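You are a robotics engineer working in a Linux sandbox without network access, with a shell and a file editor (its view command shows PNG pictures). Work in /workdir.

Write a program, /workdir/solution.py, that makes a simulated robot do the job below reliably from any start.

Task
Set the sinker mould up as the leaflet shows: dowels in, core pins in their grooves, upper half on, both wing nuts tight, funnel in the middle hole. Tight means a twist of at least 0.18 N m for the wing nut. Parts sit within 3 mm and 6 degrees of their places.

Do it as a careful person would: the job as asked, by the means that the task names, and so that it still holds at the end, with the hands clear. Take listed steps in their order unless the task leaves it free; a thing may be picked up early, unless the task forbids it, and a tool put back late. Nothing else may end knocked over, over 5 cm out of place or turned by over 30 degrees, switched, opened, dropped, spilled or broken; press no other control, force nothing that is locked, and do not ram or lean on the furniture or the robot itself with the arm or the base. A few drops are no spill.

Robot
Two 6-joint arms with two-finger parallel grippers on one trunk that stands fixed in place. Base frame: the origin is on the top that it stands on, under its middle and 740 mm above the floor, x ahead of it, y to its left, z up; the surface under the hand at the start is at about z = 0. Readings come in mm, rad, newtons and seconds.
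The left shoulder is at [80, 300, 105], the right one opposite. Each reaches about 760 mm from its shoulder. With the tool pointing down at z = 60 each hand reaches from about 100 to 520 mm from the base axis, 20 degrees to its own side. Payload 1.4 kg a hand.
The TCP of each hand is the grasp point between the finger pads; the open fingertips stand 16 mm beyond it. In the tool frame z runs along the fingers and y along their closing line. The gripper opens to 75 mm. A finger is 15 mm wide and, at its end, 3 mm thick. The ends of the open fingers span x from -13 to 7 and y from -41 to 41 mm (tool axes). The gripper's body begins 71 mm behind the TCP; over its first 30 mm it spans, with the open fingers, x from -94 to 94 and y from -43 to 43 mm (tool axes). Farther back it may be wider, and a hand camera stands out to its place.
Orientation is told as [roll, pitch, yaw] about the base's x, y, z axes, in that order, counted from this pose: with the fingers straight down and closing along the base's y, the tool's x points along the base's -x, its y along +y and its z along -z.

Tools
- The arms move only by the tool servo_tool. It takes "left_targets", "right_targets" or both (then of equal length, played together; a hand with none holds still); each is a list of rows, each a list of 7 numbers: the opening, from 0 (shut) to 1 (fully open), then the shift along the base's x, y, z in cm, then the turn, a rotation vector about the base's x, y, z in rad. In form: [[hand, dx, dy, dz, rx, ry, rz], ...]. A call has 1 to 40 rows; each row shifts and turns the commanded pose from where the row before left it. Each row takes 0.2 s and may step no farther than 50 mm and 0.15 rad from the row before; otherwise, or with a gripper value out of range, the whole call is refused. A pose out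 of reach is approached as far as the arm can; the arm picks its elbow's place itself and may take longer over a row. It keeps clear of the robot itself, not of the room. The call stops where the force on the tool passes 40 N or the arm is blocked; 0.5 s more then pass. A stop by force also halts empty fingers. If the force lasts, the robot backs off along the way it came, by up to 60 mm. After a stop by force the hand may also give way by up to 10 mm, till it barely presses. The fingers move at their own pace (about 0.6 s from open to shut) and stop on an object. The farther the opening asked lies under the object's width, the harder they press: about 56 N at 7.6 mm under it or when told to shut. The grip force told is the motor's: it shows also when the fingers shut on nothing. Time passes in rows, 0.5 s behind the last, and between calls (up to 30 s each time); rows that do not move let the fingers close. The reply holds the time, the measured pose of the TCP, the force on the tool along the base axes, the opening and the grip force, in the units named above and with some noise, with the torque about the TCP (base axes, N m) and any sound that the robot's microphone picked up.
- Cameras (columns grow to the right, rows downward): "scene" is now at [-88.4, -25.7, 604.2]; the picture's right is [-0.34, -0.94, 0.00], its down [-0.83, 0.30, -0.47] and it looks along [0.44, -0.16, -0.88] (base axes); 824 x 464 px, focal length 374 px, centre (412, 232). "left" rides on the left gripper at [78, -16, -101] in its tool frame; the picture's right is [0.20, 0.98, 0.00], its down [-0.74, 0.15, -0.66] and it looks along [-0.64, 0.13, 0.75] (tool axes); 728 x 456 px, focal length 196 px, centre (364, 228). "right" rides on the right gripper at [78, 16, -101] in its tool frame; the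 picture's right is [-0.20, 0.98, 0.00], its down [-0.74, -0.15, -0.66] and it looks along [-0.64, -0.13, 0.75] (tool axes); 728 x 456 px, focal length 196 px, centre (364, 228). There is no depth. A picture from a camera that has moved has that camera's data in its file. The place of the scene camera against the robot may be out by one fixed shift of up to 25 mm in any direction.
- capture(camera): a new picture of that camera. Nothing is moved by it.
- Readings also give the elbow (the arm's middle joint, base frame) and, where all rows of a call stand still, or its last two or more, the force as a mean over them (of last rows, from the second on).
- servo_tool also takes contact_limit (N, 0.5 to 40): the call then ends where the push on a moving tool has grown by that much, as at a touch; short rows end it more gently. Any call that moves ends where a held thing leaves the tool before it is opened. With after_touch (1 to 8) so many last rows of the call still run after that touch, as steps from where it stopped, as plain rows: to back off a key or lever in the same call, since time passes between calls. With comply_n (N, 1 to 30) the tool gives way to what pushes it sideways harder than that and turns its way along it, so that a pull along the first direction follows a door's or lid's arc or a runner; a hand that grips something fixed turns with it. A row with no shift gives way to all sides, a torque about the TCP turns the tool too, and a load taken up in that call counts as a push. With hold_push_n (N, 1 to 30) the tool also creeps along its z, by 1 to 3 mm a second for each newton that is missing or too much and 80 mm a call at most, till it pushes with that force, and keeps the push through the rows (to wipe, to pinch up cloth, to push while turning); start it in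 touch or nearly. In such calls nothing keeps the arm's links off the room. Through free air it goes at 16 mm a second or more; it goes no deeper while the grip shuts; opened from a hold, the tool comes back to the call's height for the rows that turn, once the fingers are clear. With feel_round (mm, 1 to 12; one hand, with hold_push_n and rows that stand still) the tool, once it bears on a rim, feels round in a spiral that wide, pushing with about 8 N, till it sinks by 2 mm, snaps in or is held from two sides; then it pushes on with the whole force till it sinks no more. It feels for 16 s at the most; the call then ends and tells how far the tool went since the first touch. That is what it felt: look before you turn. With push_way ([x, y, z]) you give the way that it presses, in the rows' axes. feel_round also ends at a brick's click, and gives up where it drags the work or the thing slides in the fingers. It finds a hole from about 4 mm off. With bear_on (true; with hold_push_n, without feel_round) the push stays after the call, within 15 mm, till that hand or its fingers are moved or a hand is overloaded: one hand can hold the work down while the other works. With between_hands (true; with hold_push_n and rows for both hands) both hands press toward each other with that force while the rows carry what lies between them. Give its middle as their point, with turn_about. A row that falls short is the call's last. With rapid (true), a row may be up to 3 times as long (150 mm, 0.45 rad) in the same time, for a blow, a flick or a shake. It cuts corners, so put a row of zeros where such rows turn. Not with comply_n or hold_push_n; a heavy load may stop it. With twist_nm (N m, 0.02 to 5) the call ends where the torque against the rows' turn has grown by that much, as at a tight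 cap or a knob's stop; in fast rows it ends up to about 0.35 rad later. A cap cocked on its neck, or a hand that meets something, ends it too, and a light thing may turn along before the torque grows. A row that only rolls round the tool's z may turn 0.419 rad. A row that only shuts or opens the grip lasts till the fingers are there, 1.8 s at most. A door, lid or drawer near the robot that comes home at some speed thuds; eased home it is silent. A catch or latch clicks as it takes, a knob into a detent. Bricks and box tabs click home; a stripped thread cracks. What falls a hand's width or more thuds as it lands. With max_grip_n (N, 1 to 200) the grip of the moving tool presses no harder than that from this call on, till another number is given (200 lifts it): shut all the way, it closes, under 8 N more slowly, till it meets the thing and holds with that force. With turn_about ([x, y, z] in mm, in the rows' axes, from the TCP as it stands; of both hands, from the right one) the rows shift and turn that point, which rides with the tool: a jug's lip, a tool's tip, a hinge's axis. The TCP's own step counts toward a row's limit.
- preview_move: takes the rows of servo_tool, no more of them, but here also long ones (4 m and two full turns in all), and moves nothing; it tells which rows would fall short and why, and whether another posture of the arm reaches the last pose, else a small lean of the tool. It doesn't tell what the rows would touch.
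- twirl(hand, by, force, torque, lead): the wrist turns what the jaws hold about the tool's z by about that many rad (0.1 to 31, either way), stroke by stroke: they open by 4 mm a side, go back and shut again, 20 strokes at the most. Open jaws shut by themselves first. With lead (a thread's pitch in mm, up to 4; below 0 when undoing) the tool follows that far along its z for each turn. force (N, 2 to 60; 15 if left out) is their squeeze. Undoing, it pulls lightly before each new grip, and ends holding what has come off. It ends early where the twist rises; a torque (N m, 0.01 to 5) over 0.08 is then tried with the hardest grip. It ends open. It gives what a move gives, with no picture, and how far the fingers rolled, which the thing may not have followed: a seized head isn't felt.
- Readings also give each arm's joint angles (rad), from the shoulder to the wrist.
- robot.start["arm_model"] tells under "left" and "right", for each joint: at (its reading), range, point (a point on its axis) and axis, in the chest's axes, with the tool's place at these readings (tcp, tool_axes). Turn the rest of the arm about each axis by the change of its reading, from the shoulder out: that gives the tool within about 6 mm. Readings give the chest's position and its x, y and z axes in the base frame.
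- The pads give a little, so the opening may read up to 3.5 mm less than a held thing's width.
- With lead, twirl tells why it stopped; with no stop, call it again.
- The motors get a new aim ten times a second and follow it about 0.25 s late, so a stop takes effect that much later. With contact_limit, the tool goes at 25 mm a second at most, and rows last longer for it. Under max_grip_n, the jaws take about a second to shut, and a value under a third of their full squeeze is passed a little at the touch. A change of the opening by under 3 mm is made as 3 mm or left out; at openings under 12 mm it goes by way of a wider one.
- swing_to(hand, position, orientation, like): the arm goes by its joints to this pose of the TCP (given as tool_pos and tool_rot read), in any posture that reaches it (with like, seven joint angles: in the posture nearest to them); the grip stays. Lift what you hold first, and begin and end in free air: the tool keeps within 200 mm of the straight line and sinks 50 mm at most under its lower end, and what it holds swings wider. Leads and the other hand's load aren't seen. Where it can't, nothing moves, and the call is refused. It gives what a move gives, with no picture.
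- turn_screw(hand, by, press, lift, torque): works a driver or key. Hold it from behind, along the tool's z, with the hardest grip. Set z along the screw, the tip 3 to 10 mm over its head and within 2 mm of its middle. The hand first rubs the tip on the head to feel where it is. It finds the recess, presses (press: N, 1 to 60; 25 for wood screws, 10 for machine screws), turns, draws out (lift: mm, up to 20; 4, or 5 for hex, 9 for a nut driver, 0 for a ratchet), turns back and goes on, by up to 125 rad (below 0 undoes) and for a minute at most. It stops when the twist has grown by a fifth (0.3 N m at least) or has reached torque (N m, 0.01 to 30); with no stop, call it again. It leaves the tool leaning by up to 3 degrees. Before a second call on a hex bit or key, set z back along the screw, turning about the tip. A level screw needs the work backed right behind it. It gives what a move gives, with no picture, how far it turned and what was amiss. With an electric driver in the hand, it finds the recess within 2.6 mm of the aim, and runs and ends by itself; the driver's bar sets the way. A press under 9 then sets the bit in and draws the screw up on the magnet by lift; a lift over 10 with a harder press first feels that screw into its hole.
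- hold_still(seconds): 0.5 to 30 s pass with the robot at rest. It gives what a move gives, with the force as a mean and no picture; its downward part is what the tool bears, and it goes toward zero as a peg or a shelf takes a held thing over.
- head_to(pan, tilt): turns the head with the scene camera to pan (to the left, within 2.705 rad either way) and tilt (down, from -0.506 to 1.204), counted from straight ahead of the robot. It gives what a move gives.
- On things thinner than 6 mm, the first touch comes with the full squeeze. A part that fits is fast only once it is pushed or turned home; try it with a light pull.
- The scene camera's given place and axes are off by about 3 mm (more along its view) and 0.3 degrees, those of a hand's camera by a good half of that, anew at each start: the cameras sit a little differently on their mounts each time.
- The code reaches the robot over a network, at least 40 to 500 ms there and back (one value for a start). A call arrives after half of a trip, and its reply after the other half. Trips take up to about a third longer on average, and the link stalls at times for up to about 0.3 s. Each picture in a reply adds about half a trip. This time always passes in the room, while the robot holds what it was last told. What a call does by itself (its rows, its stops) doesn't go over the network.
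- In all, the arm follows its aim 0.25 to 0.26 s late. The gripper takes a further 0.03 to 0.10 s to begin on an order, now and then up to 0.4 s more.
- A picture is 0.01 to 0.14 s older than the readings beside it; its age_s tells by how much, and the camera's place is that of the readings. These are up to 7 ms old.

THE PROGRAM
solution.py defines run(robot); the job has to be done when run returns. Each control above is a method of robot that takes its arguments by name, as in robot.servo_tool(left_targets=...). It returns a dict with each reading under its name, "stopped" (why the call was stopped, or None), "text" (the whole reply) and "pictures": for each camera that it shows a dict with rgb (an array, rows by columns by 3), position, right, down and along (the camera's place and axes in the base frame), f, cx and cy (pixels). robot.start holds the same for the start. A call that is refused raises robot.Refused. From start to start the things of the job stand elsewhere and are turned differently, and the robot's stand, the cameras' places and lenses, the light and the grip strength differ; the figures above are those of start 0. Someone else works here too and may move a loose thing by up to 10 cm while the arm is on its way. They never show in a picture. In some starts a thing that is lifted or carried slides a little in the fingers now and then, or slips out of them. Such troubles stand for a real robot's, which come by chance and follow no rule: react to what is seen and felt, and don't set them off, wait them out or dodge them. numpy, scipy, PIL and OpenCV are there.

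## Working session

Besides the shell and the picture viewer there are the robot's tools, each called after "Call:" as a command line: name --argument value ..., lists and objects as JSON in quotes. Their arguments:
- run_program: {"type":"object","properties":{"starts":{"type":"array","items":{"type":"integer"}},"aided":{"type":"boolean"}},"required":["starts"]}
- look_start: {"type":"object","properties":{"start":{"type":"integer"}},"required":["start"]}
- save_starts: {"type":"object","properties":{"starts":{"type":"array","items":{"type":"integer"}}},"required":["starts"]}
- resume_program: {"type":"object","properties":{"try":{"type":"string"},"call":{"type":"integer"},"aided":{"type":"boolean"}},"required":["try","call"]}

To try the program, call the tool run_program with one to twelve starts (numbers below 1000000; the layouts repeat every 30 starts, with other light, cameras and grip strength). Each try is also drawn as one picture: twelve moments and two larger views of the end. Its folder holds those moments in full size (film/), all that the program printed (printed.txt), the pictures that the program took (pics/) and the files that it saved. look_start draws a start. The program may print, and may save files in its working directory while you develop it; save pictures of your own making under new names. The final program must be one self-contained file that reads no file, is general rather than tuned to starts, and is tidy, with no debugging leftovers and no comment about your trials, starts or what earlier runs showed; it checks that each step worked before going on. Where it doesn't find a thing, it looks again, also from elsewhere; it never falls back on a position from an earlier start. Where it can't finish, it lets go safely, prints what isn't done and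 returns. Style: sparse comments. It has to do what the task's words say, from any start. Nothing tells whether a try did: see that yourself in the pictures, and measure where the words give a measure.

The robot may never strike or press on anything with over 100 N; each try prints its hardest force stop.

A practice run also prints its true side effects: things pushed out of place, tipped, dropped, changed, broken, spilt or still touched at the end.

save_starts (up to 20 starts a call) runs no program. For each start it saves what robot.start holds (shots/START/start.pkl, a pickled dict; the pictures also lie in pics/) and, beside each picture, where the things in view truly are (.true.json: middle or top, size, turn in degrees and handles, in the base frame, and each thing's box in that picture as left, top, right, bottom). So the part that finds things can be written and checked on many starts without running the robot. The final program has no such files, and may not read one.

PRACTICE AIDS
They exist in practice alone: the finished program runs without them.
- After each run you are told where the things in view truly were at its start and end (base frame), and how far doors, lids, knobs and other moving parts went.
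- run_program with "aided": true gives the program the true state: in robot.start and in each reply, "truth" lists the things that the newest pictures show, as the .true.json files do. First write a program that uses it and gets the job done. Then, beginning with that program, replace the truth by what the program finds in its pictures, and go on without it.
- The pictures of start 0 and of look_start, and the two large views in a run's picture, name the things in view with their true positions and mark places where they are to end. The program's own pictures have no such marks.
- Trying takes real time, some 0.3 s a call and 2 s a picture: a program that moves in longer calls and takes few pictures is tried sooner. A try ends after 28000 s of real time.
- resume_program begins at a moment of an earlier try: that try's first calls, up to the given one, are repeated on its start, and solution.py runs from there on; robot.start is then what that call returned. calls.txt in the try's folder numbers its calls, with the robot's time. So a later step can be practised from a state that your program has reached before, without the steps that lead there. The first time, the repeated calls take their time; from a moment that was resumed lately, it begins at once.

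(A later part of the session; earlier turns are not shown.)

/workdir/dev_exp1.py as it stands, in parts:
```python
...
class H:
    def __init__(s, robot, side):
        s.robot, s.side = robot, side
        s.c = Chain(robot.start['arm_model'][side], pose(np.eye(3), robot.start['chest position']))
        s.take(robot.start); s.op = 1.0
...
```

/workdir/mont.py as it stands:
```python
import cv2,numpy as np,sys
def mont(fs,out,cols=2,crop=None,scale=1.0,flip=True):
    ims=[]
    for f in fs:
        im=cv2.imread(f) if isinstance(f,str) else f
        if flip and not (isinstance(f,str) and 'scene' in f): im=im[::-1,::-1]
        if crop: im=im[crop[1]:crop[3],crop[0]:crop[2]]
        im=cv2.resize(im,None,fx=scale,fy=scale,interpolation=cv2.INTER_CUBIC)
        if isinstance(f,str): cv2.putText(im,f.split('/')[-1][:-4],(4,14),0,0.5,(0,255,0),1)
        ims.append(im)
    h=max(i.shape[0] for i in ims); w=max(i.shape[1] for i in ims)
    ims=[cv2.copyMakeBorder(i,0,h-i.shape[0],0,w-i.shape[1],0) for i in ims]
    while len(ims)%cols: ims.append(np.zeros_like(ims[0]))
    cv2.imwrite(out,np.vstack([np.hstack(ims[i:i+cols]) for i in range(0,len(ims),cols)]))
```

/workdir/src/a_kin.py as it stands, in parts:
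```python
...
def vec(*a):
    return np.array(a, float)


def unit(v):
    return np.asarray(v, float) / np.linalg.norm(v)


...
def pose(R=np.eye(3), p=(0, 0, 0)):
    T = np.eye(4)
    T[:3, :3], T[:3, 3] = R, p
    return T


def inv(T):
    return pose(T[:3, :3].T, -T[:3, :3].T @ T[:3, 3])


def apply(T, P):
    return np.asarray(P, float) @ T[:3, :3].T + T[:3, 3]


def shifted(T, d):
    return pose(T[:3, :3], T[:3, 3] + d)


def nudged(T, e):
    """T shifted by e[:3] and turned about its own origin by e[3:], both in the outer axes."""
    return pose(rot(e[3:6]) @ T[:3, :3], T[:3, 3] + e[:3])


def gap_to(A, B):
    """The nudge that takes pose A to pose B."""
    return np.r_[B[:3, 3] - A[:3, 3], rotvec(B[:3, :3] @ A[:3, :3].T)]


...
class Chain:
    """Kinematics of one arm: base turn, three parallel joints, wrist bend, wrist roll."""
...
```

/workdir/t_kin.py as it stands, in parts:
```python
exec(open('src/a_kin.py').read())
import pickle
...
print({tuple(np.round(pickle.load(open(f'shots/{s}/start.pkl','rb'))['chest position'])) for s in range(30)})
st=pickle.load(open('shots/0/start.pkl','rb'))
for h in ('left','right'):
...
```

Call:
run_program --starts '[0]'

```text
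start 0: the program ran to its end; ended at 120 s after 76 calls; force stops 0; side effects: none; picture: runs/007_start0/film.png
truly, at the start (base frame, mm): core pin middle [267.0, 210.0, 28.0], turned -90.0 degrees; core pin middle [267.0, 160.0, 28.0], turned -90.0 degrees; core pin middle [382.0, 210.0, 28.0], turned -90.0 degrees; core pin middle [382.0, 160.0, 28.0], turned -90.0 degrees; steel dowel middle [355.0, -141.0, 28.0], turned 32.0 degrees; steel dowel middle [220.0, -281.0, 6.0], turned 180.0 degrees; upper mould half middle [405.0, 0.0, 30.0], turned -90.0 degrees; pouring funnel middle [306.0, -172.0, 33.0], turned 29.0 degrees; wing nut middle [357.0, -291.0, 8.0], turned -91.0 degrees; wing nut middle [299.0, -241.0, 22.0], turned -115.0 degrees; casting board middle [340.0, 0.0, 14.0], turned -90.0 degrees; sinker mould middle [266.0, 0.0, 49.0], turned -90.0 degrees; mould leaflet middle [622.0, -29.0, 133.0], turned -88.0 degrees
truly, at the end (base frame, mm): core pin middle [267.0, 210.0, 28.0], turned -90.0 degrees; core pin middle [267.0, 160.0, 28.0], turned -90.0 degrees; core pin middle [382.0, 210.0, 28.0], turned -90.0 degrees; core pin middle [382.0, 160.0, 28.0], turned -90.0 degrees; steel dowel middle [355.0, -141.0, 28.0], turned 32.0 degrees; steel dowel middle [220.0, -281.0, 6.0], turned 180.0 degrees; upper mould half middle [405.0, 0.0, 30.0], turned -90.0 degrees; pouring funnel middle [306.0, -172.0, 33.0], turned 29.0 degrees; wing nut middle [357.0, -291.0, 8.0], turned -91.0 degrees; wing nut middle [299.0, -241.0, 22.0], turned -115.0 degrees; sinker mould middle [266.0, 0.0, 49.0], turned -90.0 degrees; casting board middle [340.0, 0.0, 14.0], turned -90.0 degrees; mould leaflet middle [622.0, -29.0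, 133.0], turned -88.0 degrees
ramp
4 [1.1 1.1 0.4 3.9 2.4 1.1]
8 [ 6.4  1.3 10.4  4.   5.   4.3]
12 [11.   4.2 12.9  6.   6.7 13.9]
16 [15.3  5.5 16.8 10.8 12.1 20.2]
20 [19.9  7.5 17.8 13.8 18.2 22.7]
24 [23.  16.1 19.1 18.4 20.  25.7]
28 [28.4 19.8 23.3 25.5 25.5 29. ]
32 [30.  30.7 23.2 31.6 28.6 33.3]
28 [27.4 30.6 20.7 30.1 29.7 28.9]
24 [30.8 29.8 19.3 29.3 30.2 28.3]
20 [23.4 23.3 14.6 20.6 26.3 25.1]
16 [22.8 22.5 12.1 23.4 22.5 23.5]
12 [19.1 18.2 10.3 19.7 19.1 19.9]
8 [16.   9.3  6.9 14.2 14.6 19.9]
4 [10.7  5.7  1.2 12.2 14.3 13.6]
0 [ 6.5 -1.8 -1.2  2.2  9.  13.5]
-4 [ 0.6 -4.4 -1.  -0.2  3.7  0.6]
-8 [-2.3 -7.6 -5.1 -8.4  0.5 -2.2]
-12 [-11.4 -12.  -12.3 -13.7  -6.6  -7.4]
-16 [-14.  -12.7 -14.7 -12.1 -11.5 -11. ]
-20 [-19.3 -25.4 -18.2 -21.1 -13.  -16.4]
-24 [-23.7 -23.6 -23.  -20.6 -17.8 -16.8]
-28 [-27.1 -27.6 -29.4 -26.9 -23.3 -20.2]
-32 [-32.7 -29.9 -33.8 -27.3 -28.3 -28.9]
-28 [-30.1 -27.8 -35.4 -23.8 -26.6 -28.3]
-24 [-26.8 -28.1 -32.  -24.7 -24.7 -27. ]
-20 [-26.2 -25.  -29.6 -20.1 -24.6 -26.3]
-16 [-17.7 -24.9 -18.8 -21.5 -18.2 -19.8]
-12 [-12.7 -18.  -19.  -13.6 -12.4 -11.7]
-8 [ -8.1 -12.8 -16.6  -6.7  -6.9  -8.1]
-4 [ -8.5  -8.4 -16.4  -2.4  -8.9  -8.5]
0 [-2.7 -6.7 -4.3 -1.4 -2.5 -2.7]
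none
[-3.3  0.8 -2.6  3.9 -6.3 -3. ] [-0.2 -0.3  0.5]
[ -2.9 -11.7   3.8 -14.8  -3.8   4.6] [2.  1.4 1.8]
[-5.1  1.4 -1.8  0.3 -4.  -4.5] [ 0.9 -0.6  0. ]
[ 1.4 -3.7 -3.6  3.7 -0.9 -3. ] [-0.4  0.3  2. ]
[-0.2 -4.6  3.2 -8.6  0.1  1.9] [1.  0.7 0.2]
[-0.2 -5.6  2.7 -3.6  3.9  6.9] [ 0.4 -0.2  0.8]
d8
[ 0.4 -3.3 -0.1 -4.5  2.4 -0.6] [1.  0.4 0.7]
[ 1.6 -4.1  0.8 -1.1  2.6  3.9] [-0.1  0.2  0.9]
[ 0.3 -7.4  3.3 -2.2  3.  -0.1] [-0.1 -0.6  1.3]
[-0.9 -1.9 -3.9  0.5  0.4  1. ] [0.8 0.2 1.3]
[ -0.4 -10.4   5.9  -1.    1.3   0.2] [-0.9 -1.1  1.6]
[ 3.7 -1.6 -2.8  1.5  4.4  3.3] [-0.1  0.6  1.1]
d14
[-0.2 -3.2  0.1 -0.6 -0.8  0.4] [0.  0.1 0.9]
[ 1.9 -4.8  4.8 -2.6  3.9  1.8] [-0.5 -0.4  0.2]
[-2.1 -0.3 -7.4  2.7  0.1 -2.7] [1.4 0.  1.7]
[-3.9 -3.9 -4.5  3.9  1.9 -1.6] [ 1.  -1.2  2.2]
[ 0.6 -4.8 -4.8 -4.4  3.9  0.6] [2.  0.9 2. ]
[-1.7 -8.5  5.5 -2.7 -0.8  2.2] [-0.5 -0.7  1.1]
d8s
[-1.4 -6.2 -2.8  1.8  3.1  1.2] [ 0.6 -0.6  2.4]
[-0.3 -3.5 -3.5 -1.2  1.9  2.3] [1.  0.4 1.6]
[ 3.1 -0.3 -3.3 -0.7  3.   3.6] [0.4 1.  0.7]
[-0.1 -4.6 -5.6  1.5  4.6  0.9] [ 1.1 -0.1  2.5]
[ 4.  -4.4 -0.4 -4.   5.2  4.4] [0.5 1.  1.1]
[ 2.9 -1.4  5.1 -4.9  1.9  1.4] [-0.4  0.5 -0.9]
```

```bash
cd /workdir; python3 -c "
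from mont import *
import pickle
L=pickle.load(open('runs/007_start0/log.pkl','rb'))
ims=[L[i]['pic']['rgb'][:,:,::-1] for i in (0,1,2,3,4,6)]
ims=[(255*(i/255.)**0.6).astype(np.uint8) for i in ims]
mont(ims,'pics/m0.png',scale=1.2)
"
```

```text
(no output)
```

View /workdir/pics/m0.png

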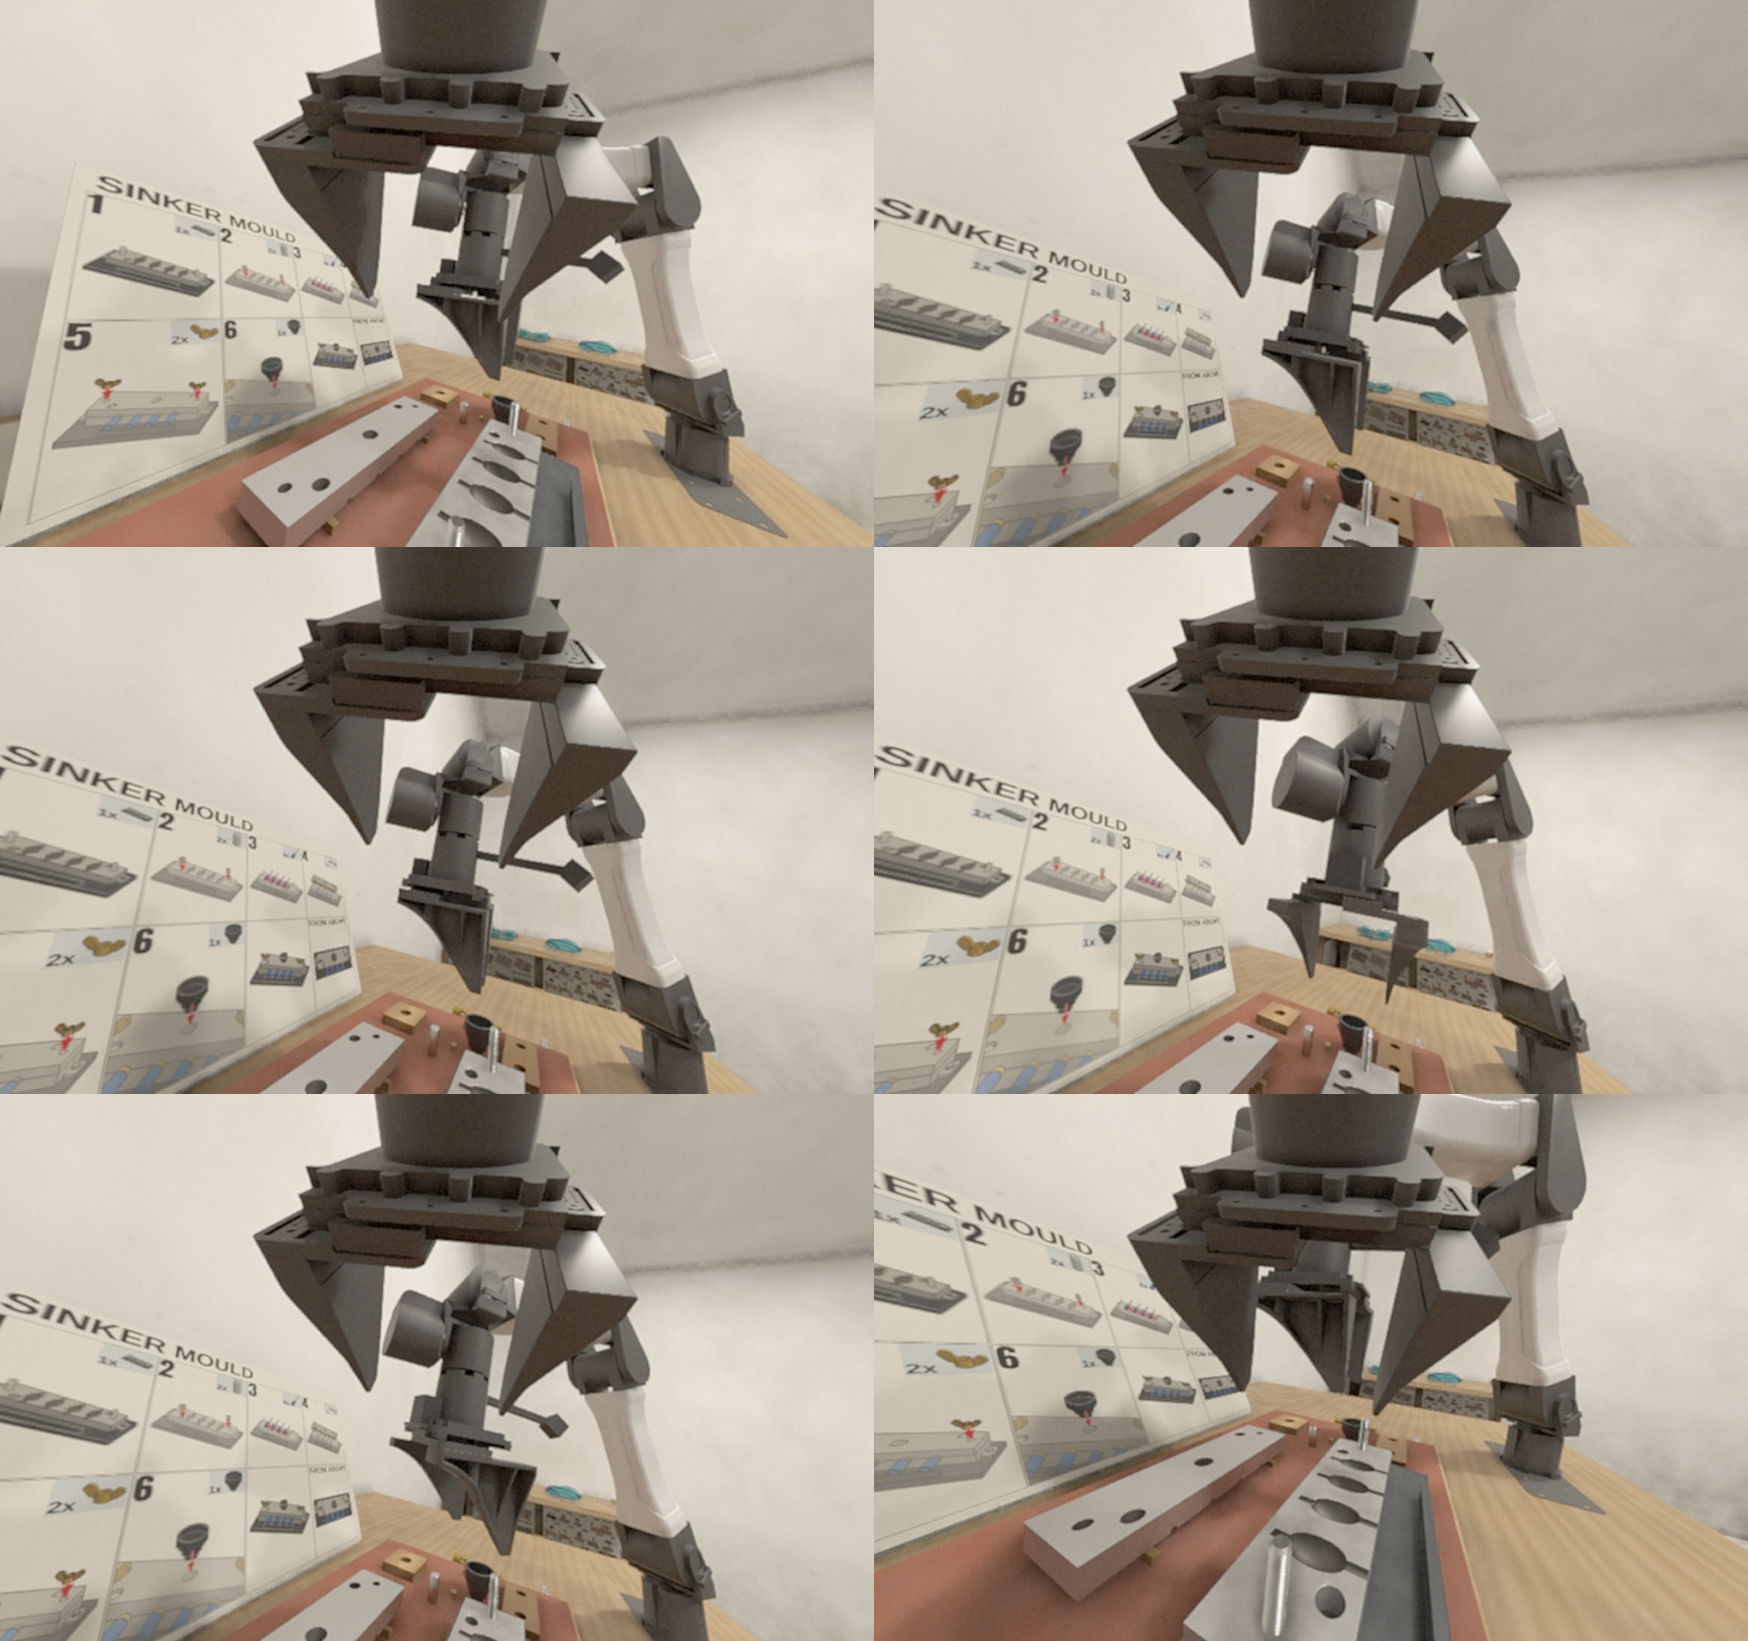

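```bash
cd /workdir; cat > t_f.py <<'EOF'
exec(open('src/a_kin.py').read())
import pickle
np.set_printoptions(precision=1,suppress=True)
L=pickle.load(open('runs/007_start0/log.pkl','rb'))
outs=[]
for idx,plane in ((1,'y'),(3,'x')):
    e=L[idx];p=e['pic'];C=pose(np.array([p['right'],p['down'],p['along']]).T,p['position'])
    a,b=np.meshgrid(np.arange(-130,130,.3),np.arange(-230,50,.3))
    P=np.stack([a,a*0+37.5,b],-1) if plane=='y' else np.stack([a*0,a,b],-1)
    Q=apply(inv(C)@e['other'],P);u=p['f']*Q[...,0]/Q[...,2]+p['cx']-.5;v=p['f']*Q[...,1]/Q[...,2]+p['cy']-.5
    im=cv2.remap((255*(p['rgb'][:,:,::-1]/255.)**.55).astype(np.uint8),u.astype('f4'),v.astype('f4'),cv2.INTER_CUBIC)
    for t in range(-120,130,20):
        x=int((t+130)/.3);cv2.line(im,(x,0),(x,2000),(0,255,0),1);cv2.putText(im,str(t),(x+2,12),0,.45,(0,0,255))
    for t in range(-220,50,20):
        y=int((t+230)/.3);cv2.line(im,(0,y),(2000,y),(0,255,0),1);cv2.putText(im,str(t),(2,y-2),0,.45,(0,0,255))
    outs.append(im)
cv2.imwrite('pics/m0.png',np.hstack(outs))
L=pickle.load(open('runs/006_start0/log.pkl','rb'));e=L[20];p=e['pic'];C=inv(e['T'])@pose(np.array([p['right'],p['down'],p['along']]).T,p['position'])
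print(C[:3,3])
pts={'Ltip':(1,[(75,345,556),(45,400,547),(11.9,461,536),(0,486,531)]),'Lshout':(1,[(75,48,322),(45,163,312),(11.9,280,291),(0,331,286)]),'Lshin':(1,[(75,197,306),(45,305,295),(11.9,415,276),(0,463,273)]),
'Rtip':(-1,[(75,617,507),(45,568,516),(11.9,513,527),(0,486,531)]),'Rtop':(-1,[(75,848,192),(45,765,197),(11.9,672,202),(0,631,203)]),'Rknee':(-1,[(75,785,310),(45,713,315),(11.9,640,326)]),'Rin':(-1,[(75,738,240),(45,638,250),(11.9,555,259),(0,511,264)]),'Rpad':(-1,[(75,712,290),(45,623,295),(11.9,543,306)])}
for k,(sg,obs) in pts.items():
    def res(x):
        r=[]
        for g,X_,Y_ in obs:
            q=apply(inv(C),x+[0,sg*g/2,0]);u=728-(160+(X_+.5)/2.4);v=456-(40+(Y_+.5)/2.4)
            r+=[p['f']*q[0]/q[2]+p['cx']-u,p['f']*q[1]/q[2]+p['cy']-v]
        return r
    s=least_squares(res,[0,0,-30.]);print(k,s.x,np.abs(s.fun).max())
EOF
python3 t_f.py
```

```text
[  77.7   16.6 -101.4]
Ltip [11.2  4.1 10. ] 0.8144372353355038
Lshout [ 10.6  27.1 -64.5] 2.123283953310647
Lshin [ 11.5   7.5 -65.1] 1.9926675475963975
Rtip [11.2  2.8  9.9] 1.2972260439081538
Rtop [  8.3 -20.5 -71.6] 1.7246820080426915
Rknee [  6.6 -22.1 -48.1] 1.2965810257803696
Rin [ 10.3  -1.1 -65.6] 4.174055235971423
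Rpad [  9.2  -0.7 -56.6] 2.9863080184305772
```

View /workdir/pics/m0.png

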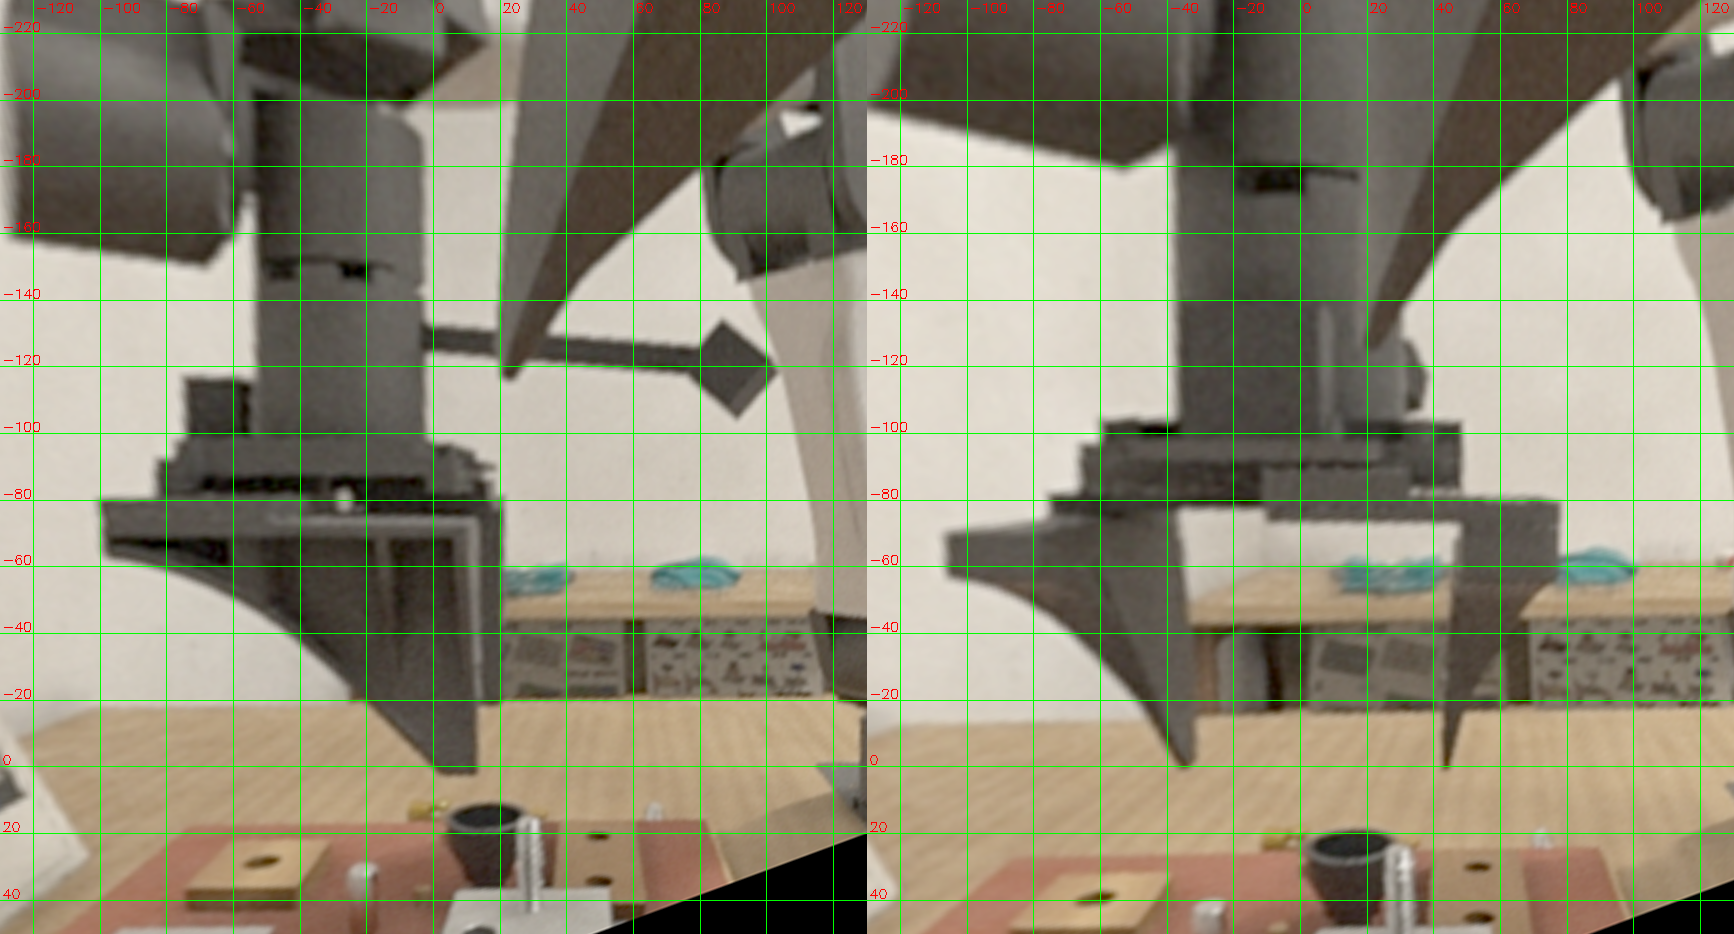

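```bash
cd /workdir
python3 -c "
from mont import *
import pickle
L=pickle.load(open('runs/006_start0/log.pkl','rb'))
ims=[L[i]['pic']['rgb'][:,:,::-1] for i in (4,9,14,18)]
mont(ims,'pics/m0.png',crop=(60,156,668,456),scale=1.55)
"
```

```text
(no output)
```

View /workdir/pics/m0.png

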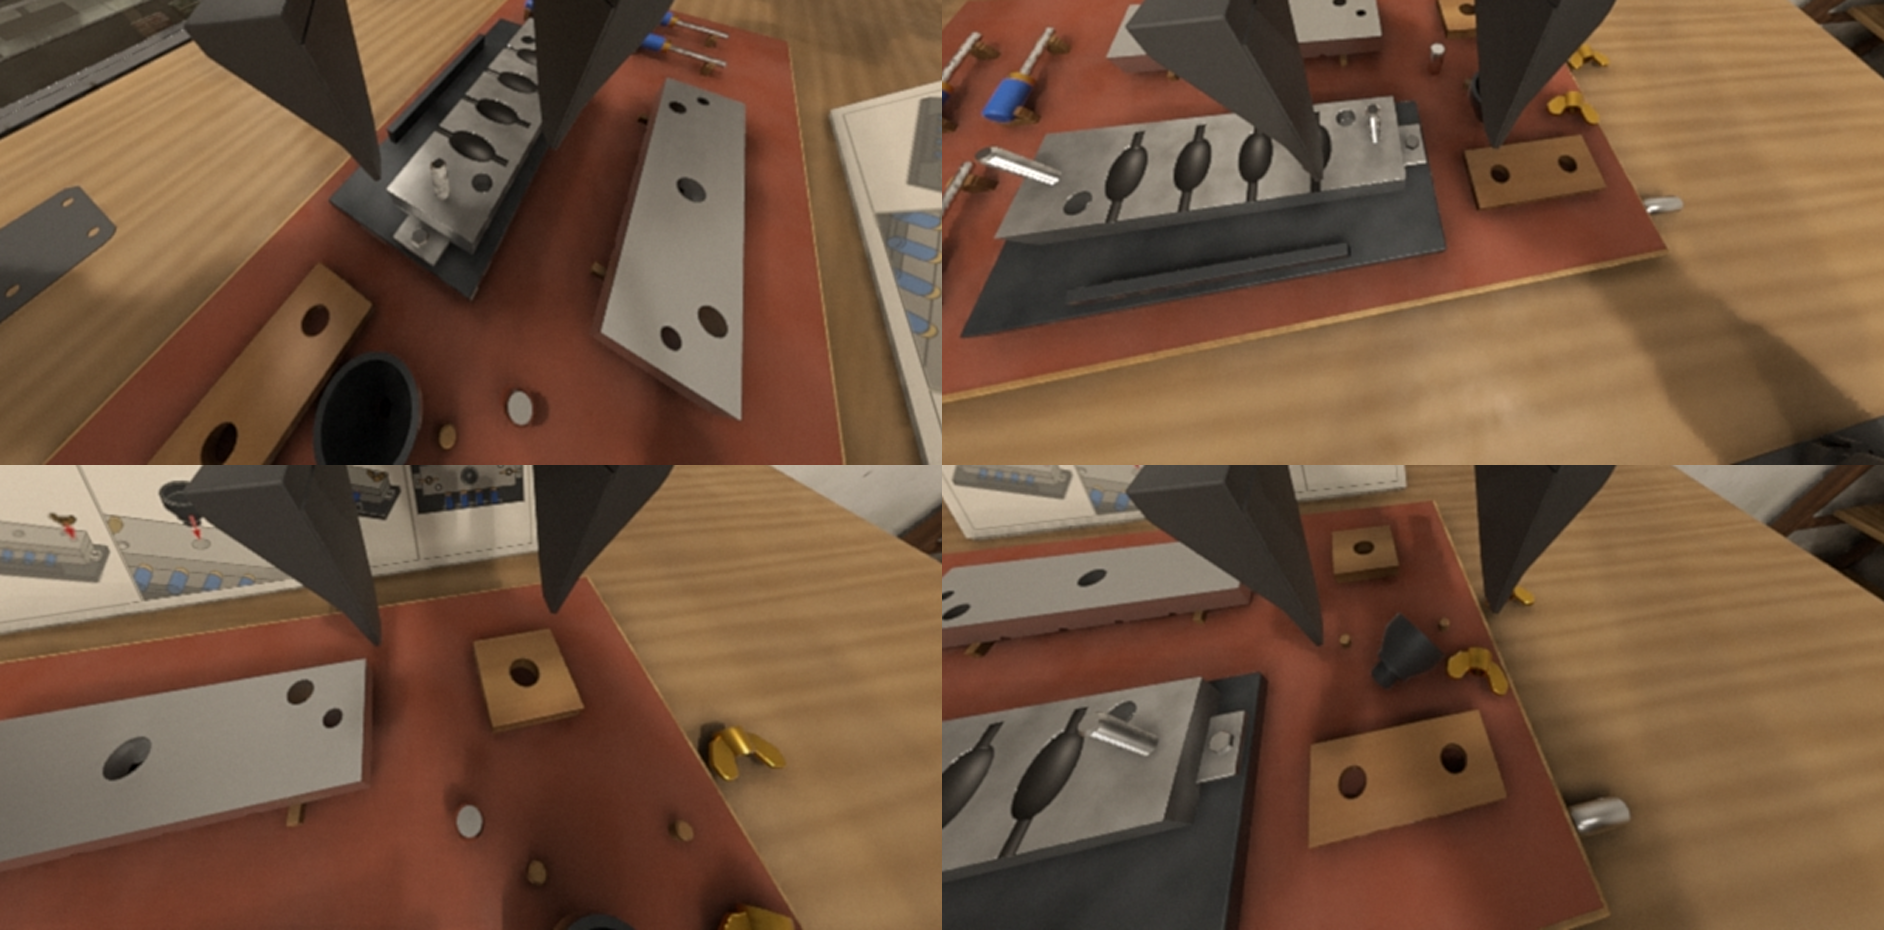

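```bash
cd /workdir; cat > src/b_view.py <<'EOF'


# Colour steps (inside minus outside) that mark each kind of edge.
BRIGHT, DARK = vec(0.2, 0.4, 0.4), vec(-0.33, -0.33, -0.33)
METAL_ON_MAT, WOOD_ON_MAT, MAT_ON_WOOD, DARK_ON_MAT = vec(-0.3, 0.5, 0.6), vec(-0.3, 1.2, 0), vec(0.5, -1.3, 0), vec(-1, 0.5, 0)
MAT_COLOUR = vec(1.0, 0.50, 0.385)

# A finger's corners in the tool frame; y counts from its pad.
FINGER = vec((7, 0, 16), (7, 2.5, 16), (-3, 0, 16), (-3, 2.5, 16), (7, 8, -14), (-26, 0, -4), (-26, 5, -4),
             (7, 0, -66), (7, 24, -48), (7, 24, -66), (-50, 0, -24), (-50, 0, -66))


class Edges:
    """Points on edges with their tangents, outward directions and colour steps."""

    def __init__(self, rows=()):
        self.rows = np.array(rows, float).reshape(-1, 15)

    def __add__(self, other):
        return Edges(np.vstack([self.rows, other.rows]))

    def __getitem__(self, keep):
        return Edges(self.rows[keep])

    point = property(lambda self: self.rows[:, 0:3])
    tangent = property(lambda self: self.rows[:, 3:6])
    outward = property(lambda self: self.rows[:, 6:9])
    step = property(lambda self: self.rows[:, 9:12])
    facing = property(lambda self: self.rows[:, 12:15])

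    def moved(self, T):
        rows = self.rows.copy()
        rows[:, :3] = apply(T, self.point)
        for k in (3, 6, 12):
            rows[:, k:k + 3] = rows[:, k:k + 3] @ T[:3, :3].T
        return Edges(rows)


def line(a, b, outward, step, n, facing=(0, 0, 0)):
    a, b = vec(*a), vec(*b)
    return Edges([[*(a + (b - a) * (i + 0.5) / n), *unit(b - a), *outward, *step, *facing] for i in range(n)])


def rectangle(x0, x1, y0, y1, z, step, n, facing=0):
    """With facing 1 (-1) an edge counts only while its side face is seen (hidden)."""
    sides = [((x0, y0, z), (x0, y1, z), -X, n[1]), ((x1, y0, z), (x1, y1, z), X, n[1]),
             ((x0, y0, z), (x1, y0, z), -Y, n[0]), ((x0, y1, z), (x1, y1, z), Y, n[0])]
    return sum((line(a, b, out, step, k, out * facing) for a, b, out, k in sides), Edges())


def ellipse(centre, rx, ry, step, n=12, skip=2.0):
    rows = []
    for t in (np.arange(n) + 0.5) * 2 * np.pi / n:
        c, s = np.cos(t), np.sin(t)
        if abs(c) < skip:
            rows.append([*(vec(*centre) + (rx * c, ry * s, 0)), *unit((-rx * s, ry * c, 0)),
                         *unit((ry * c, rx * s, 0)), *step, 0, 0, 0])
    return Edges(rows)


def box(x0, x1, y0, y1, z0, z1, T=np.eye(4)):
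    return T @ pose(p=((x0 + x1) / 2, (y0 + y1) / 2, (z0 + z1) / 2)), vec(x1 - x0, y1 - y0, z1 - z0) / 2


def blocked(eye, P, boxes):
    """Which points lie behind one of the boxes."""
    out = np.zeros(len(P), bool)
    for T, half in boxes:
        B = inv(T)
        o, d = apply(B, eye), (P - eye) @ B[:3, :3].T + 1e-9
        t0, t1 = (0.6 - half - o) / d, (half - 0.6 - o) / d
        near, far = np.minimum(t0, t1).max(1), np.maximum(t0, t1).min(1)
        out |= (near < far) & (near < 1) & (far > 0)
    return out


def camera_pose(picture):
    R = np.array([picture['right'], picture['down'], picture['along']]).T
    return pose(Rotation.from_matrix(R).as_matrix(), picture['position'])


def sample(image, uv):
    flat = uv.reshape(-1, uv.shape[-2], 2).astype(np.float32)
    out = cv2.remap(image, flat[..., 0], flat[..., 1], cv2.INTER_LINEAR, borderMode=cv2.BORDER_REPLICATE)
    return out.reshape(uv.shape[:-1] + image.shape[2:])


class View:
    """A picture together with the pose T of its camera."""

    def __init__(self, picture, T, gains=(1, 1, 1)):
        self.rgb = cv2.GaussianBlur(picture['rgb'].astype(np.float32) * np.float32(gains), (0, 0), 0.6)
        self.f, self.centre = picture['f'], vec(picture['cx'] - 0.5, picture['cy'] - 0.5)
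        self.size = vec(*self.rgb.shape[1::-1])
        self.T = T
        self.hidden = np.zeros(self.rgb.shape[:2], np.uint8)

    def project(self, P, T=None):
        Q = apply(inv(self.T if T is None else T), P)
        return self.f * Q[..., :2] / np.maximum(Q[..., 2:], 1e-3) + self.centre

    def rays(self, uv):
        d = (np.asarray(uv, float) - self.centre) / self.f
        return np.concatenate([d, np.ones_like(d[..., :1])], -1) @ self.T[:3, :3].T

    def on_plane(self, uv, z):
        d = self.rays(uv)
        return self.T[:3, 3] + d * (z - self.T[2, 3]) / np.minimum(d[..., 2:], -1e-3)

    def shows(self, P, border=3):
        uv = self.project(P)
        ok = np.all((uv > border) & (uv < self.size - 1 - border), axis=-1)
        ij = np.clip(uv, 0, self.size - 1).astype(int)
        return ok & (self.hidden[ij[..., 1], ij[..., 0]] == 0)

    def fill(self, mask, P, value=1):
        Q = apply(inv(self.T), P)
        if (Q[:, 2] > 8).sum() >= 3:
            hull = cv2.convexHull(np.round(self.project(P[Q[:, 2] > 8]) * 16).astype(np.int32))
            cv2.fillConvexPoly(mask, hull, value, shift=4)

    def hide_hand(self, tool, gap):
        for s in (1, -1):
            corners = (FINGER + (0, gap / 2, 0)) * (1, s, 1)
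            self.fill(self.hidden, apply(tool, corners[:7]))
            self.fill(self.hidden, apply(tool, corners[4:]))
        body = vec(*[(x, y, z) for x in (-60, 12) for y in (-56, 56) for z in (-62, -200)])
        self.fill(self.hidden, apply(tool, body))
        self.hidden = cv2.dilate(self.hidden, np.ones((5, 5), np.uint8))

    def visible(self, edges, boxes=()):
        eye = self.T[:3, 3]
        keep = self.shows(edges.point) & (np.sum((eye - edges.point) * edges.facing, 1) >= 0)
        edges = edges[keep]
        return edges[~blocked(eye, edges.point, boxes)]

    def match(self, edges, reach, least=2.5, image=None):
        """Look across each edge for its colour step: gives points, image normals and found pixels."""
        uv = self.project(edges.point)
        along = self.project(edges.point + 0.2 * edges.tangent) - uv
        along /= np.linalg.norm(along, axis=1, keepdims=True) + 1e-9
        normal = along[:, ::-1] * (1, -1)
        side = np.sum((self.project(edges.point + 0.2 * edges.outward) - uv) * normal, 1)
        normal *= np.where(side < 0, -1, 1)[:, None]
        if not len(uv):
            return edges.point, normal, uv
        s = np.arange(-reach - 1.5, reach + 1.6, 0.5)
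        grid = uv[:, None] + s[:, None] * normal[:, None]
        image = self.rgb if image is None else image
        profile = sum(sample(image, grid + k * along[:, None]) for k in (-1, 0, 1)) / 3
        level = np.einsum('nsc,nc->ns', profile, edges.step) if profile.ndim == 3 else profile
        response, s = level[:, :-4] - level[:, 4:], s[2:-2]
        peak = (response[:, 1:-1] >= response[:, :-2]) & (response[:, 1:-1] > response[:, 2:])
        score = np.where(peak, np.minimum(response[:, 1:-1], 12 * least), 0) * np.exp(-(s[1:-1] / (reach + 1)) ** 2)
        k, i = score.argmax(1) + 1, np.arange(len(uv))
        a, b, c = response[i, k - 1], response[i, k], response[i, k + 1]
        found = uv + (s[k] + 0.25 * (a - c) / np.minimum(a - 2 * b + c, -1e-6))[:, None] * normal
        ij = np.clip(found, 0, self.size - 1).astype(int)
        ok = (score.max(1) > 0) & (b > least) & (self.hidden[ij[:, 1], ij[:, 0]] == 0)
        return edges.point[ok], normal[ok], found[ok]

    def misfit(self, P, normal, found, about):
        """Pixel errors, and their change when the points are nudged about a centre."""
        Q = apply(inv(self.T), P)
        r = np.sum((self.f * Q[:, :2] / Q[:, 2:] + self.centre - found) * normal, 1)
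        g = self.f / Q[:, 2:] * np.c_[normal, -np.sum(normal * Q[:, :2], 1) / Q[:, 2]] @ self.T[:3, :3].T
        return r, np.c_[g, np.cross(P - about, g)]


def robust_step(r, J, scale, info, offset, noise=0.7):
    """One weighted Gauss-Newton step with a prior of the given information, now off by offset."""
    w = np.maximum(1 - (r / scale) ** 2, 0) ** 2 / noise ** 2
    H = (J.T * w) @ J
    return -np.linalg.solve(H + info, (J.T * w) @ r + info @ offset), H


def register(view, edges, boxes, sigma=(4, 0.02), reaches=(7, 4, 2.5, 1.5)):
    """Move the view's camera till the edges fit. Gives the share that fits and the information."""
    start, info = view.T, np.diag(np.repeat(sigma, 3) ** -2.0)
    for reach in reaches:
        seen = view.visible(edges, boxes)
        found = view.match(seen, reach)
        for scale in (1.5, 1.0, 0.7, 0.7):
            r, J = view.misfit(*found, view.T[:3, 3])
            e, H = robust_step(r, -J, max(scale * reach, 1.3), info, gap_to(start, view.T))
            view.T = nudged(view.T, e)
    good = int(np.sum(np.abs(r) < 1))
    return good, len(seen.rows), H
EOF
cat > ba1.py <<'EOF'
exec(open('src/a_kin.py').read()); exec(open('src/b_view.py').read())
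import pickle,sys
np.set_printoptions(precision=2,suppress=True,linewidth=170)
G=dict(mx=148.5,my=263.5,mz=14,px0=-126,px1=-22,py=118,pz=30,cx=-61,mw=28,ml=99,top=54,cvx=-64,ca=19,cb=8.5,pitch=33,gw=2.7,hx=16,hy=68,hr=6.5,
 ux=65,uz=39,usy=85,usr=4.8,udr=6.5,umr=7.5,umx=0,b1x=75,b1y=-185,b1w=25,b1z=28,b1r=8,b2x=-86,b2y=-190,b2w=20,b2l=45,b2z=28,b2r=6.5,b2d=25,gx=-5.5,gy1=-165,gy2=-233,gz=24,gr=3.3,rx0=-122,rx1=-116,ry=63.5,rz=47,k1=0,df=0,dcx=0,dcy=0)
def model(g):
    class _: pass
    o=_();o.__dict__.update(g)
    E=rectangle(-o.mx,o.mx,-o.my,o.my,o.mz,MAT_ON_WOOD,(40,70))
    E+=rectangle(o.px0,o.px1,-o.py,o.py,o.pz,DARK_ON_MAT,(20,40),-1)+rectangle(o.px0,o.px1,-o.py,o.py,14,DARK_ON_MAT,(20,40),1)
    E+=rectangle(o.cx-o.mw,o.cx+o.mw,-o.ml,o.ml,o.top,BRIGHT,(14,44))
    for k in (-1.5,-.5,.5,1.5):
        E+=ellipse((o.cvx,k*o.pitch,o.top),o.ca,o.cb,DARK,24,0.9)
        for s in (1,-1): E+=line((-88,k*o.pitch+s*o.gw,o.top),(-84,k*o.pitch+s*o.gw,o.top),s*Y,DARK,2)+line((-43,k*o.pitch+s*o.gw,o.top),(-39,k*o.pitch+s*o.gw,o.top),s*Y,DARK,2)
    E+=rectangle(o.ux-o.mw,o.ux+o.mw,-o.ml,o.ml,o.uz,METAL_ON_MAT,(14,44))
    for s in (1,-1):
        E+=ellipse((o.cx-s*o.hx,s*o.hy,o.top),o.hr,o.hr,DARK)
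        E+=ellipse((o.ux-s*o.hx,s*o.hy,o.uz),o.udr,o.udr,DARK)+ellipse((o.ux,s*o.usy,o.uz),o.usr,o.usr,DARK)
        E+=ellipse((o.b2x,o.b2y+s*o.b2d,o.b2z),o.b2r,o.b2r,-WOOD_ON_MAT)
    E+=ellipse((o.ux+o.umx,0,o.uz),o.umr,o.umr,DARK)
    E+=rectangle(o.b1x-o.b1w,o.b1x+o.b1w,o.b1y-o.b1w,o.b1y+o.b1w,o.b1z,WOOD_ON_MAT,(12,12))+ellipse((o.b1x,o.b1y,o.b1z),o.b1r,o.b1r,-WOOD_ON_MAT)
    E+=rectangle(o.b2x-o.b2w,o.b2x+o.b2w,o.b2y-o.b2l,o.b2y+o.b2l,o.b2z,WOOD_ON_MAT,(10,22))
    for y in (o.gy1,o.gy2): E+=ellipse((o.gx,y,o.gz),o.gr,o.gr,WOOD_ON_MAT,8)
    B=[box(o.px0,o.px1,-o.py,o.py,14,o.pz),box(o.cx-o.mw,o.cx+o.mw,-o.ml,o.ml,o.pz,o.top),box(o.ux-o.mw,o.ux+o.mw,-o.ml,o.ml,21,o.uz),box(o.rx0,o.rx1,-o.ry,o.ry,o.pz,o.rz),
       box(o.b1x-o.b1w,o.b1x+o.b1w,o.b1y-o.b1w,o.b1y+o.b1w,14,o.b1z),box(o.b2x-o.b2w,o.b2x+o.b2w,o.b2y-o.b2l,o.b2y+o.b2l,14,o.b2z)]+[box(-66,-56,s*85-5,s*85+5,54,85) for s in (1,-1)]
    return E,B
def load(run,bx=340,by=0):
    V=[]
    for e in pickle.load(open(f'runs/{run}/log.pkl','rb')):
        C=shifted(camera_pose(e['pic']),(-bx,-by,0));v=View(e['pic'],C);v.hide_hand(shifted(e['T'],(-bx,-by,0)),e['gap']);v.read=C;v.e=e;V.append(v)
    return V
def draw(v,E,B,k=2):
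    im=cv2.resize(np.clip(v.rgb[:,:,::-1],0,255).astype(np.uint8),None,fx=k,fy=k,interpolation=cv2.INTER_CUBIC)
    for u in v.project(v.visible(E,B).point): cv2.circle(im,tuple(np.round(((u+.5)*k-.5)*16).astype(int)),16,(0,255,0),-1,cv2.LINE_AA,4)
    cs,_=cv2.findContours(cv2.resize(v.hidden,None,fx=k,fy=k,interpolation=0),0,1);cv2.drawContours(im,cs,-1,(255,0,255),1)
    return im
if __name__=='__main__':
    E,B=model(G);V=[]
    for run in ('006_start0','006_start2'):
        W=load(run)
        for side in ('right','left'):
            ws=[v for v in W if v.e['side']==side];v=ws[0];best=None
            for w in np.mgrid[-1:2,-1:2,-1:2].reshape(3,-1).T*0.045:
                v.T=nudged(v.read,np.r_[0,0,0,w]);s=register(v,E,B,(8,.05),(10,7,4,2.5,1.5))
                if best is None or s[0]>best[0]: best=(s[0],v.T)
            ch=Chain(pickle.load(open(f'shots/0/start.pkl','rb'))['arm_model'][side],pose(np.eye(3),(-340,0,105)))
            for v0 in ws:
                if v0 is v: D=gap_to(v.read,best[1])
                b=None
                for w in [np.zeros(3),*np.eye(3)*.03,*np.eye(3)*-.03]:
                    v0.T=nudged(v0.read,D+np.r_[0,0,0,w]);s=register(v0,E,B,(8,.05),(10,7,4,2.5,1.5))
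                    if b is None or s[0]>b[0][0]: b=(s,v0.T)
                v0.T=b[1];print(run,side,b[0][:2],gap_to(v0.read,v0.T)*[1,1,1,57.3,57.3,57.3]) if v0 in ws[:22:3] else 0
                if b[0][0]>150 and not v0.e['tag']: V.append(v0)
    keys=[k for k in G if k not in ('mz','ml','ux','rx0','rx1','ry','rz','b1w_')]
    for it in range(5):
        E,B=model(G);E.rows[:,12:15]+=0
        dE={}
        for k in keys:
            g=dict(G);g[k]+=.01;dE[k]=(model(g)[0].point-E.point)/.01
        from scipy.spatial import cKDTree
        tree=cKDTree(E.point);n=len(keys);A=np.eye(n)*0.3;bb=np.zeros(n);allr=[]
        for v in V:
            v.f=195.8+G['df'];v.centre=vec(363.5+G['dcx'],227.5+G['dcy'])
            register(v,E,B,(20,.1),(3,2,1.5));P,N,F=v.match(v.visible(E,B),2.5 if it<2 else 1.5);r,J=v.misfit(P,N,F,v.T[:3,3]);idx=tree.query(P)[1]
            Jg=np.array([np.sum(J[:,:3]*dE[k][idx],1) for k in keys]).T
            xy=(F-v.centre)/v.f
            Jg[:,keys.index('df')]=np.sum(xy*N,1);Jg[:,keys.index('dcx')]=N[:,0];Jg[:,keys.index('dcy')]=N[:,1];Jg[:,keys.index('k1')]=np.sum(xy*N,1)*np.sum(xy**2,1)
            w=np.maximum(1-(r/(2.5 if it<2 else 1.3))**2,0)**2;allr+=list(r)
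            Hc=(J.T*w)@J+np.eye(6)*1e-4;Hx=(Jg.T*w)@J
            A+=(Jg.T*w)@Jg-Hx@np.linalg.solve(Hc,Hx.T);bb+=(Jg.T*w)@r-Hx@np.linalg.solve(Hc,(J.T*w)@r)
        d=-np.linalg.solve(A,bb)
        for k,x in zip(keys,d): G[k]=round(float(G[k]*(k!='k1')+x),2)
        print('median |r|',np.median(np.abs(allr)))
    print(G);pickle.dump(G,open('G.pkl','wb'))
    from mont import mont
    E,B=model(G);mont([draw(V[i],E,B) for i in (1,4,13,25)],'pics/m0.png',crop=(250,330,1200,912))
EOF
time python3 ba1.py
```

```text
006_start0 right (551, 685) [ 1.44 -1.81 -3.43 -1.11 -1.3   0.83]
006_start0 right (415, 519) [ 1.71  5.5   0.36 -1.01 -1.42  0.72]
006_start0 right (367, 458) [-5.29 -2.55 -4.19 -1.48 -0.84  1.19]
006_start0 right (474, 561) [ 0.98 -2.01 -3.98 -1.02 -1.45  1.32]
006_start0 right (358, 485) [ 4.71 -2.59  3.34 -1.51 -0.26  0.88]
006_start0 right (192, 253) [ 5.85  7.56  6.44 -2.56 -0.03  0.86]
006_start0 right (456, 543) [ 2.54 -1.55 -0.87 -1.43 -0.82  0.78]
006_start0 right (578, 650) [ 1.06 -2.49 -2.23 -1.19 -1.1   1.22]
006_start0 left (510, 636) [ 2.49  2.41 -1.16  2.49 -0.16 -2.66]
006_start0 left (333, 419) [ 6.72 -0.59  4.55  2.84 -0.57 -2.36]
006_start0 left (297, 391) [-1.21  1.3  -6.15  2.68  0.42 -2.9 ]
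006_start0 left (455, 557) [ 2.94  2.4  -0.73  1.93 -0.1  -2.96]
006_start0 left (351, 466) [ 2.26  2.72  0.94  3.05  1.49 -1.26]
006_start0 left (110, 123) [11.78  1.17  5.78  2.1   1.56 -2.64]
006_start0 left (304, 404) [ 3.33  1.7   2.8   2.22  1.14 -2.34]
006_start0 left (484, 579) [ 2.17  3.77 -0.47  2.5   0.01 -2.84]
006_start2 right (588, 690) [ 2.9  -4.82  4.24 -0.51  2.14  0.63]
006_start2 right (445, 540) [ 3.54 -4.18  1.38 -1.13  1.63  0.56]
006_start2 right (382, 467) [ 0.35 -2.82  1.   -0.38  2.38  1.02]
006_start2 right (479, 537) [ 3.93 -3.28  5.18 -0.2   1.96  0.73]
006_start2 right (380, 530) [ 0.65 -6.07  2.5  -0.74  2.15  1.9 ]
006_start2 right (183, 238) [ 5.86 -1.81  6.33 -1.48  2.78  0.63]
006_start2 right (476, 568) [ 2.27 -2.7   6.6   0.16  2.04  0.56]
006_start2 right (546, 600) [ 1.42 -4.36  5.36 -0.6   2.24  0.97]
006_start2 left (552, 659) [ 6.21  5.45  4.57 -0.52  4.04  1.92]
006_start2 left (331, 406) [ 0.25  9.87 -2.87  0.79  4.19  2.22]
006_start2 left (292, 379) [ 9.39  9.6  -0.02 -0.53  4.33  1.8 ]
006_start2 left (472, 565) [ 9.3   5.3   5.65 -0.57  4.22  2.49]
006_start2 left (307, 469) [-0.76  4.17  0.32 -2.24  4.82 -0.2 ]
006_start2 left (106, 112) [ 3.73 10.7  -3.48 -1.42  5.    1.95]
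006_start2 left (349, 481) [ 6.66  3.63  7.85 -1.94  3.94  2.22]
006_start2 left (495, 590) [ 6.97  6.74  6.91 -0.91  4.74  1.68]
median |r| 0.3857781015437254
median |r| 0.1825536657267509
median |r| 0.14861820723365043
median |r| 0.1449026874436116
median |r| 0.1441720229569088
{'mx': 146.59, 'my': 261.51, 'mz': 14, 'px0': -125.51, 'px1': -22.32, 'py': 117.44, 'pz': 30.0, 'cx': -59.68, 'mw': 28.14, 'ml': 99, 'top': 52.44, 'cvx': -61.7, 'ca': 16.37, 'cb': 9.3, 'pitch': 32.93, 'gw': 2.73, 'hx': 15.97, 'hy': 67.87, 'hr': 6.01, 'ux': 65, 'uz': 39.42, 'usy': 84.83, 'usr': 4.28, 'udr': 6.09, 'umr': 8.11, 'umx': 0.03, 'b1x': 75.01, 'b1y': -184.71, 'b1w': 25.0, 'b1z': 26.18, 'b1r': 8.5, 'b2x': -84.78, 'b2y': -189.61, 'b2w': 19.96, 'b2l': 44.85, 'b2z': 24.52, 'b2r': 6.57, 'b2d': 24.92, 'gx': -4.98, 'gy1': -164.73, 'gy2': -231.67, 'gz': 21.89, 'gr': 3.15, 'rx0': -122, 'rx1': -116, 'ry': 63.5, 'rz': 47, 'k1': -0.02, 'df': 0.0, 'dcx': 0.03, 'dcy': 0.37}
real	0m22.076s
user	0m26.423s
sys	0m0.680s
```

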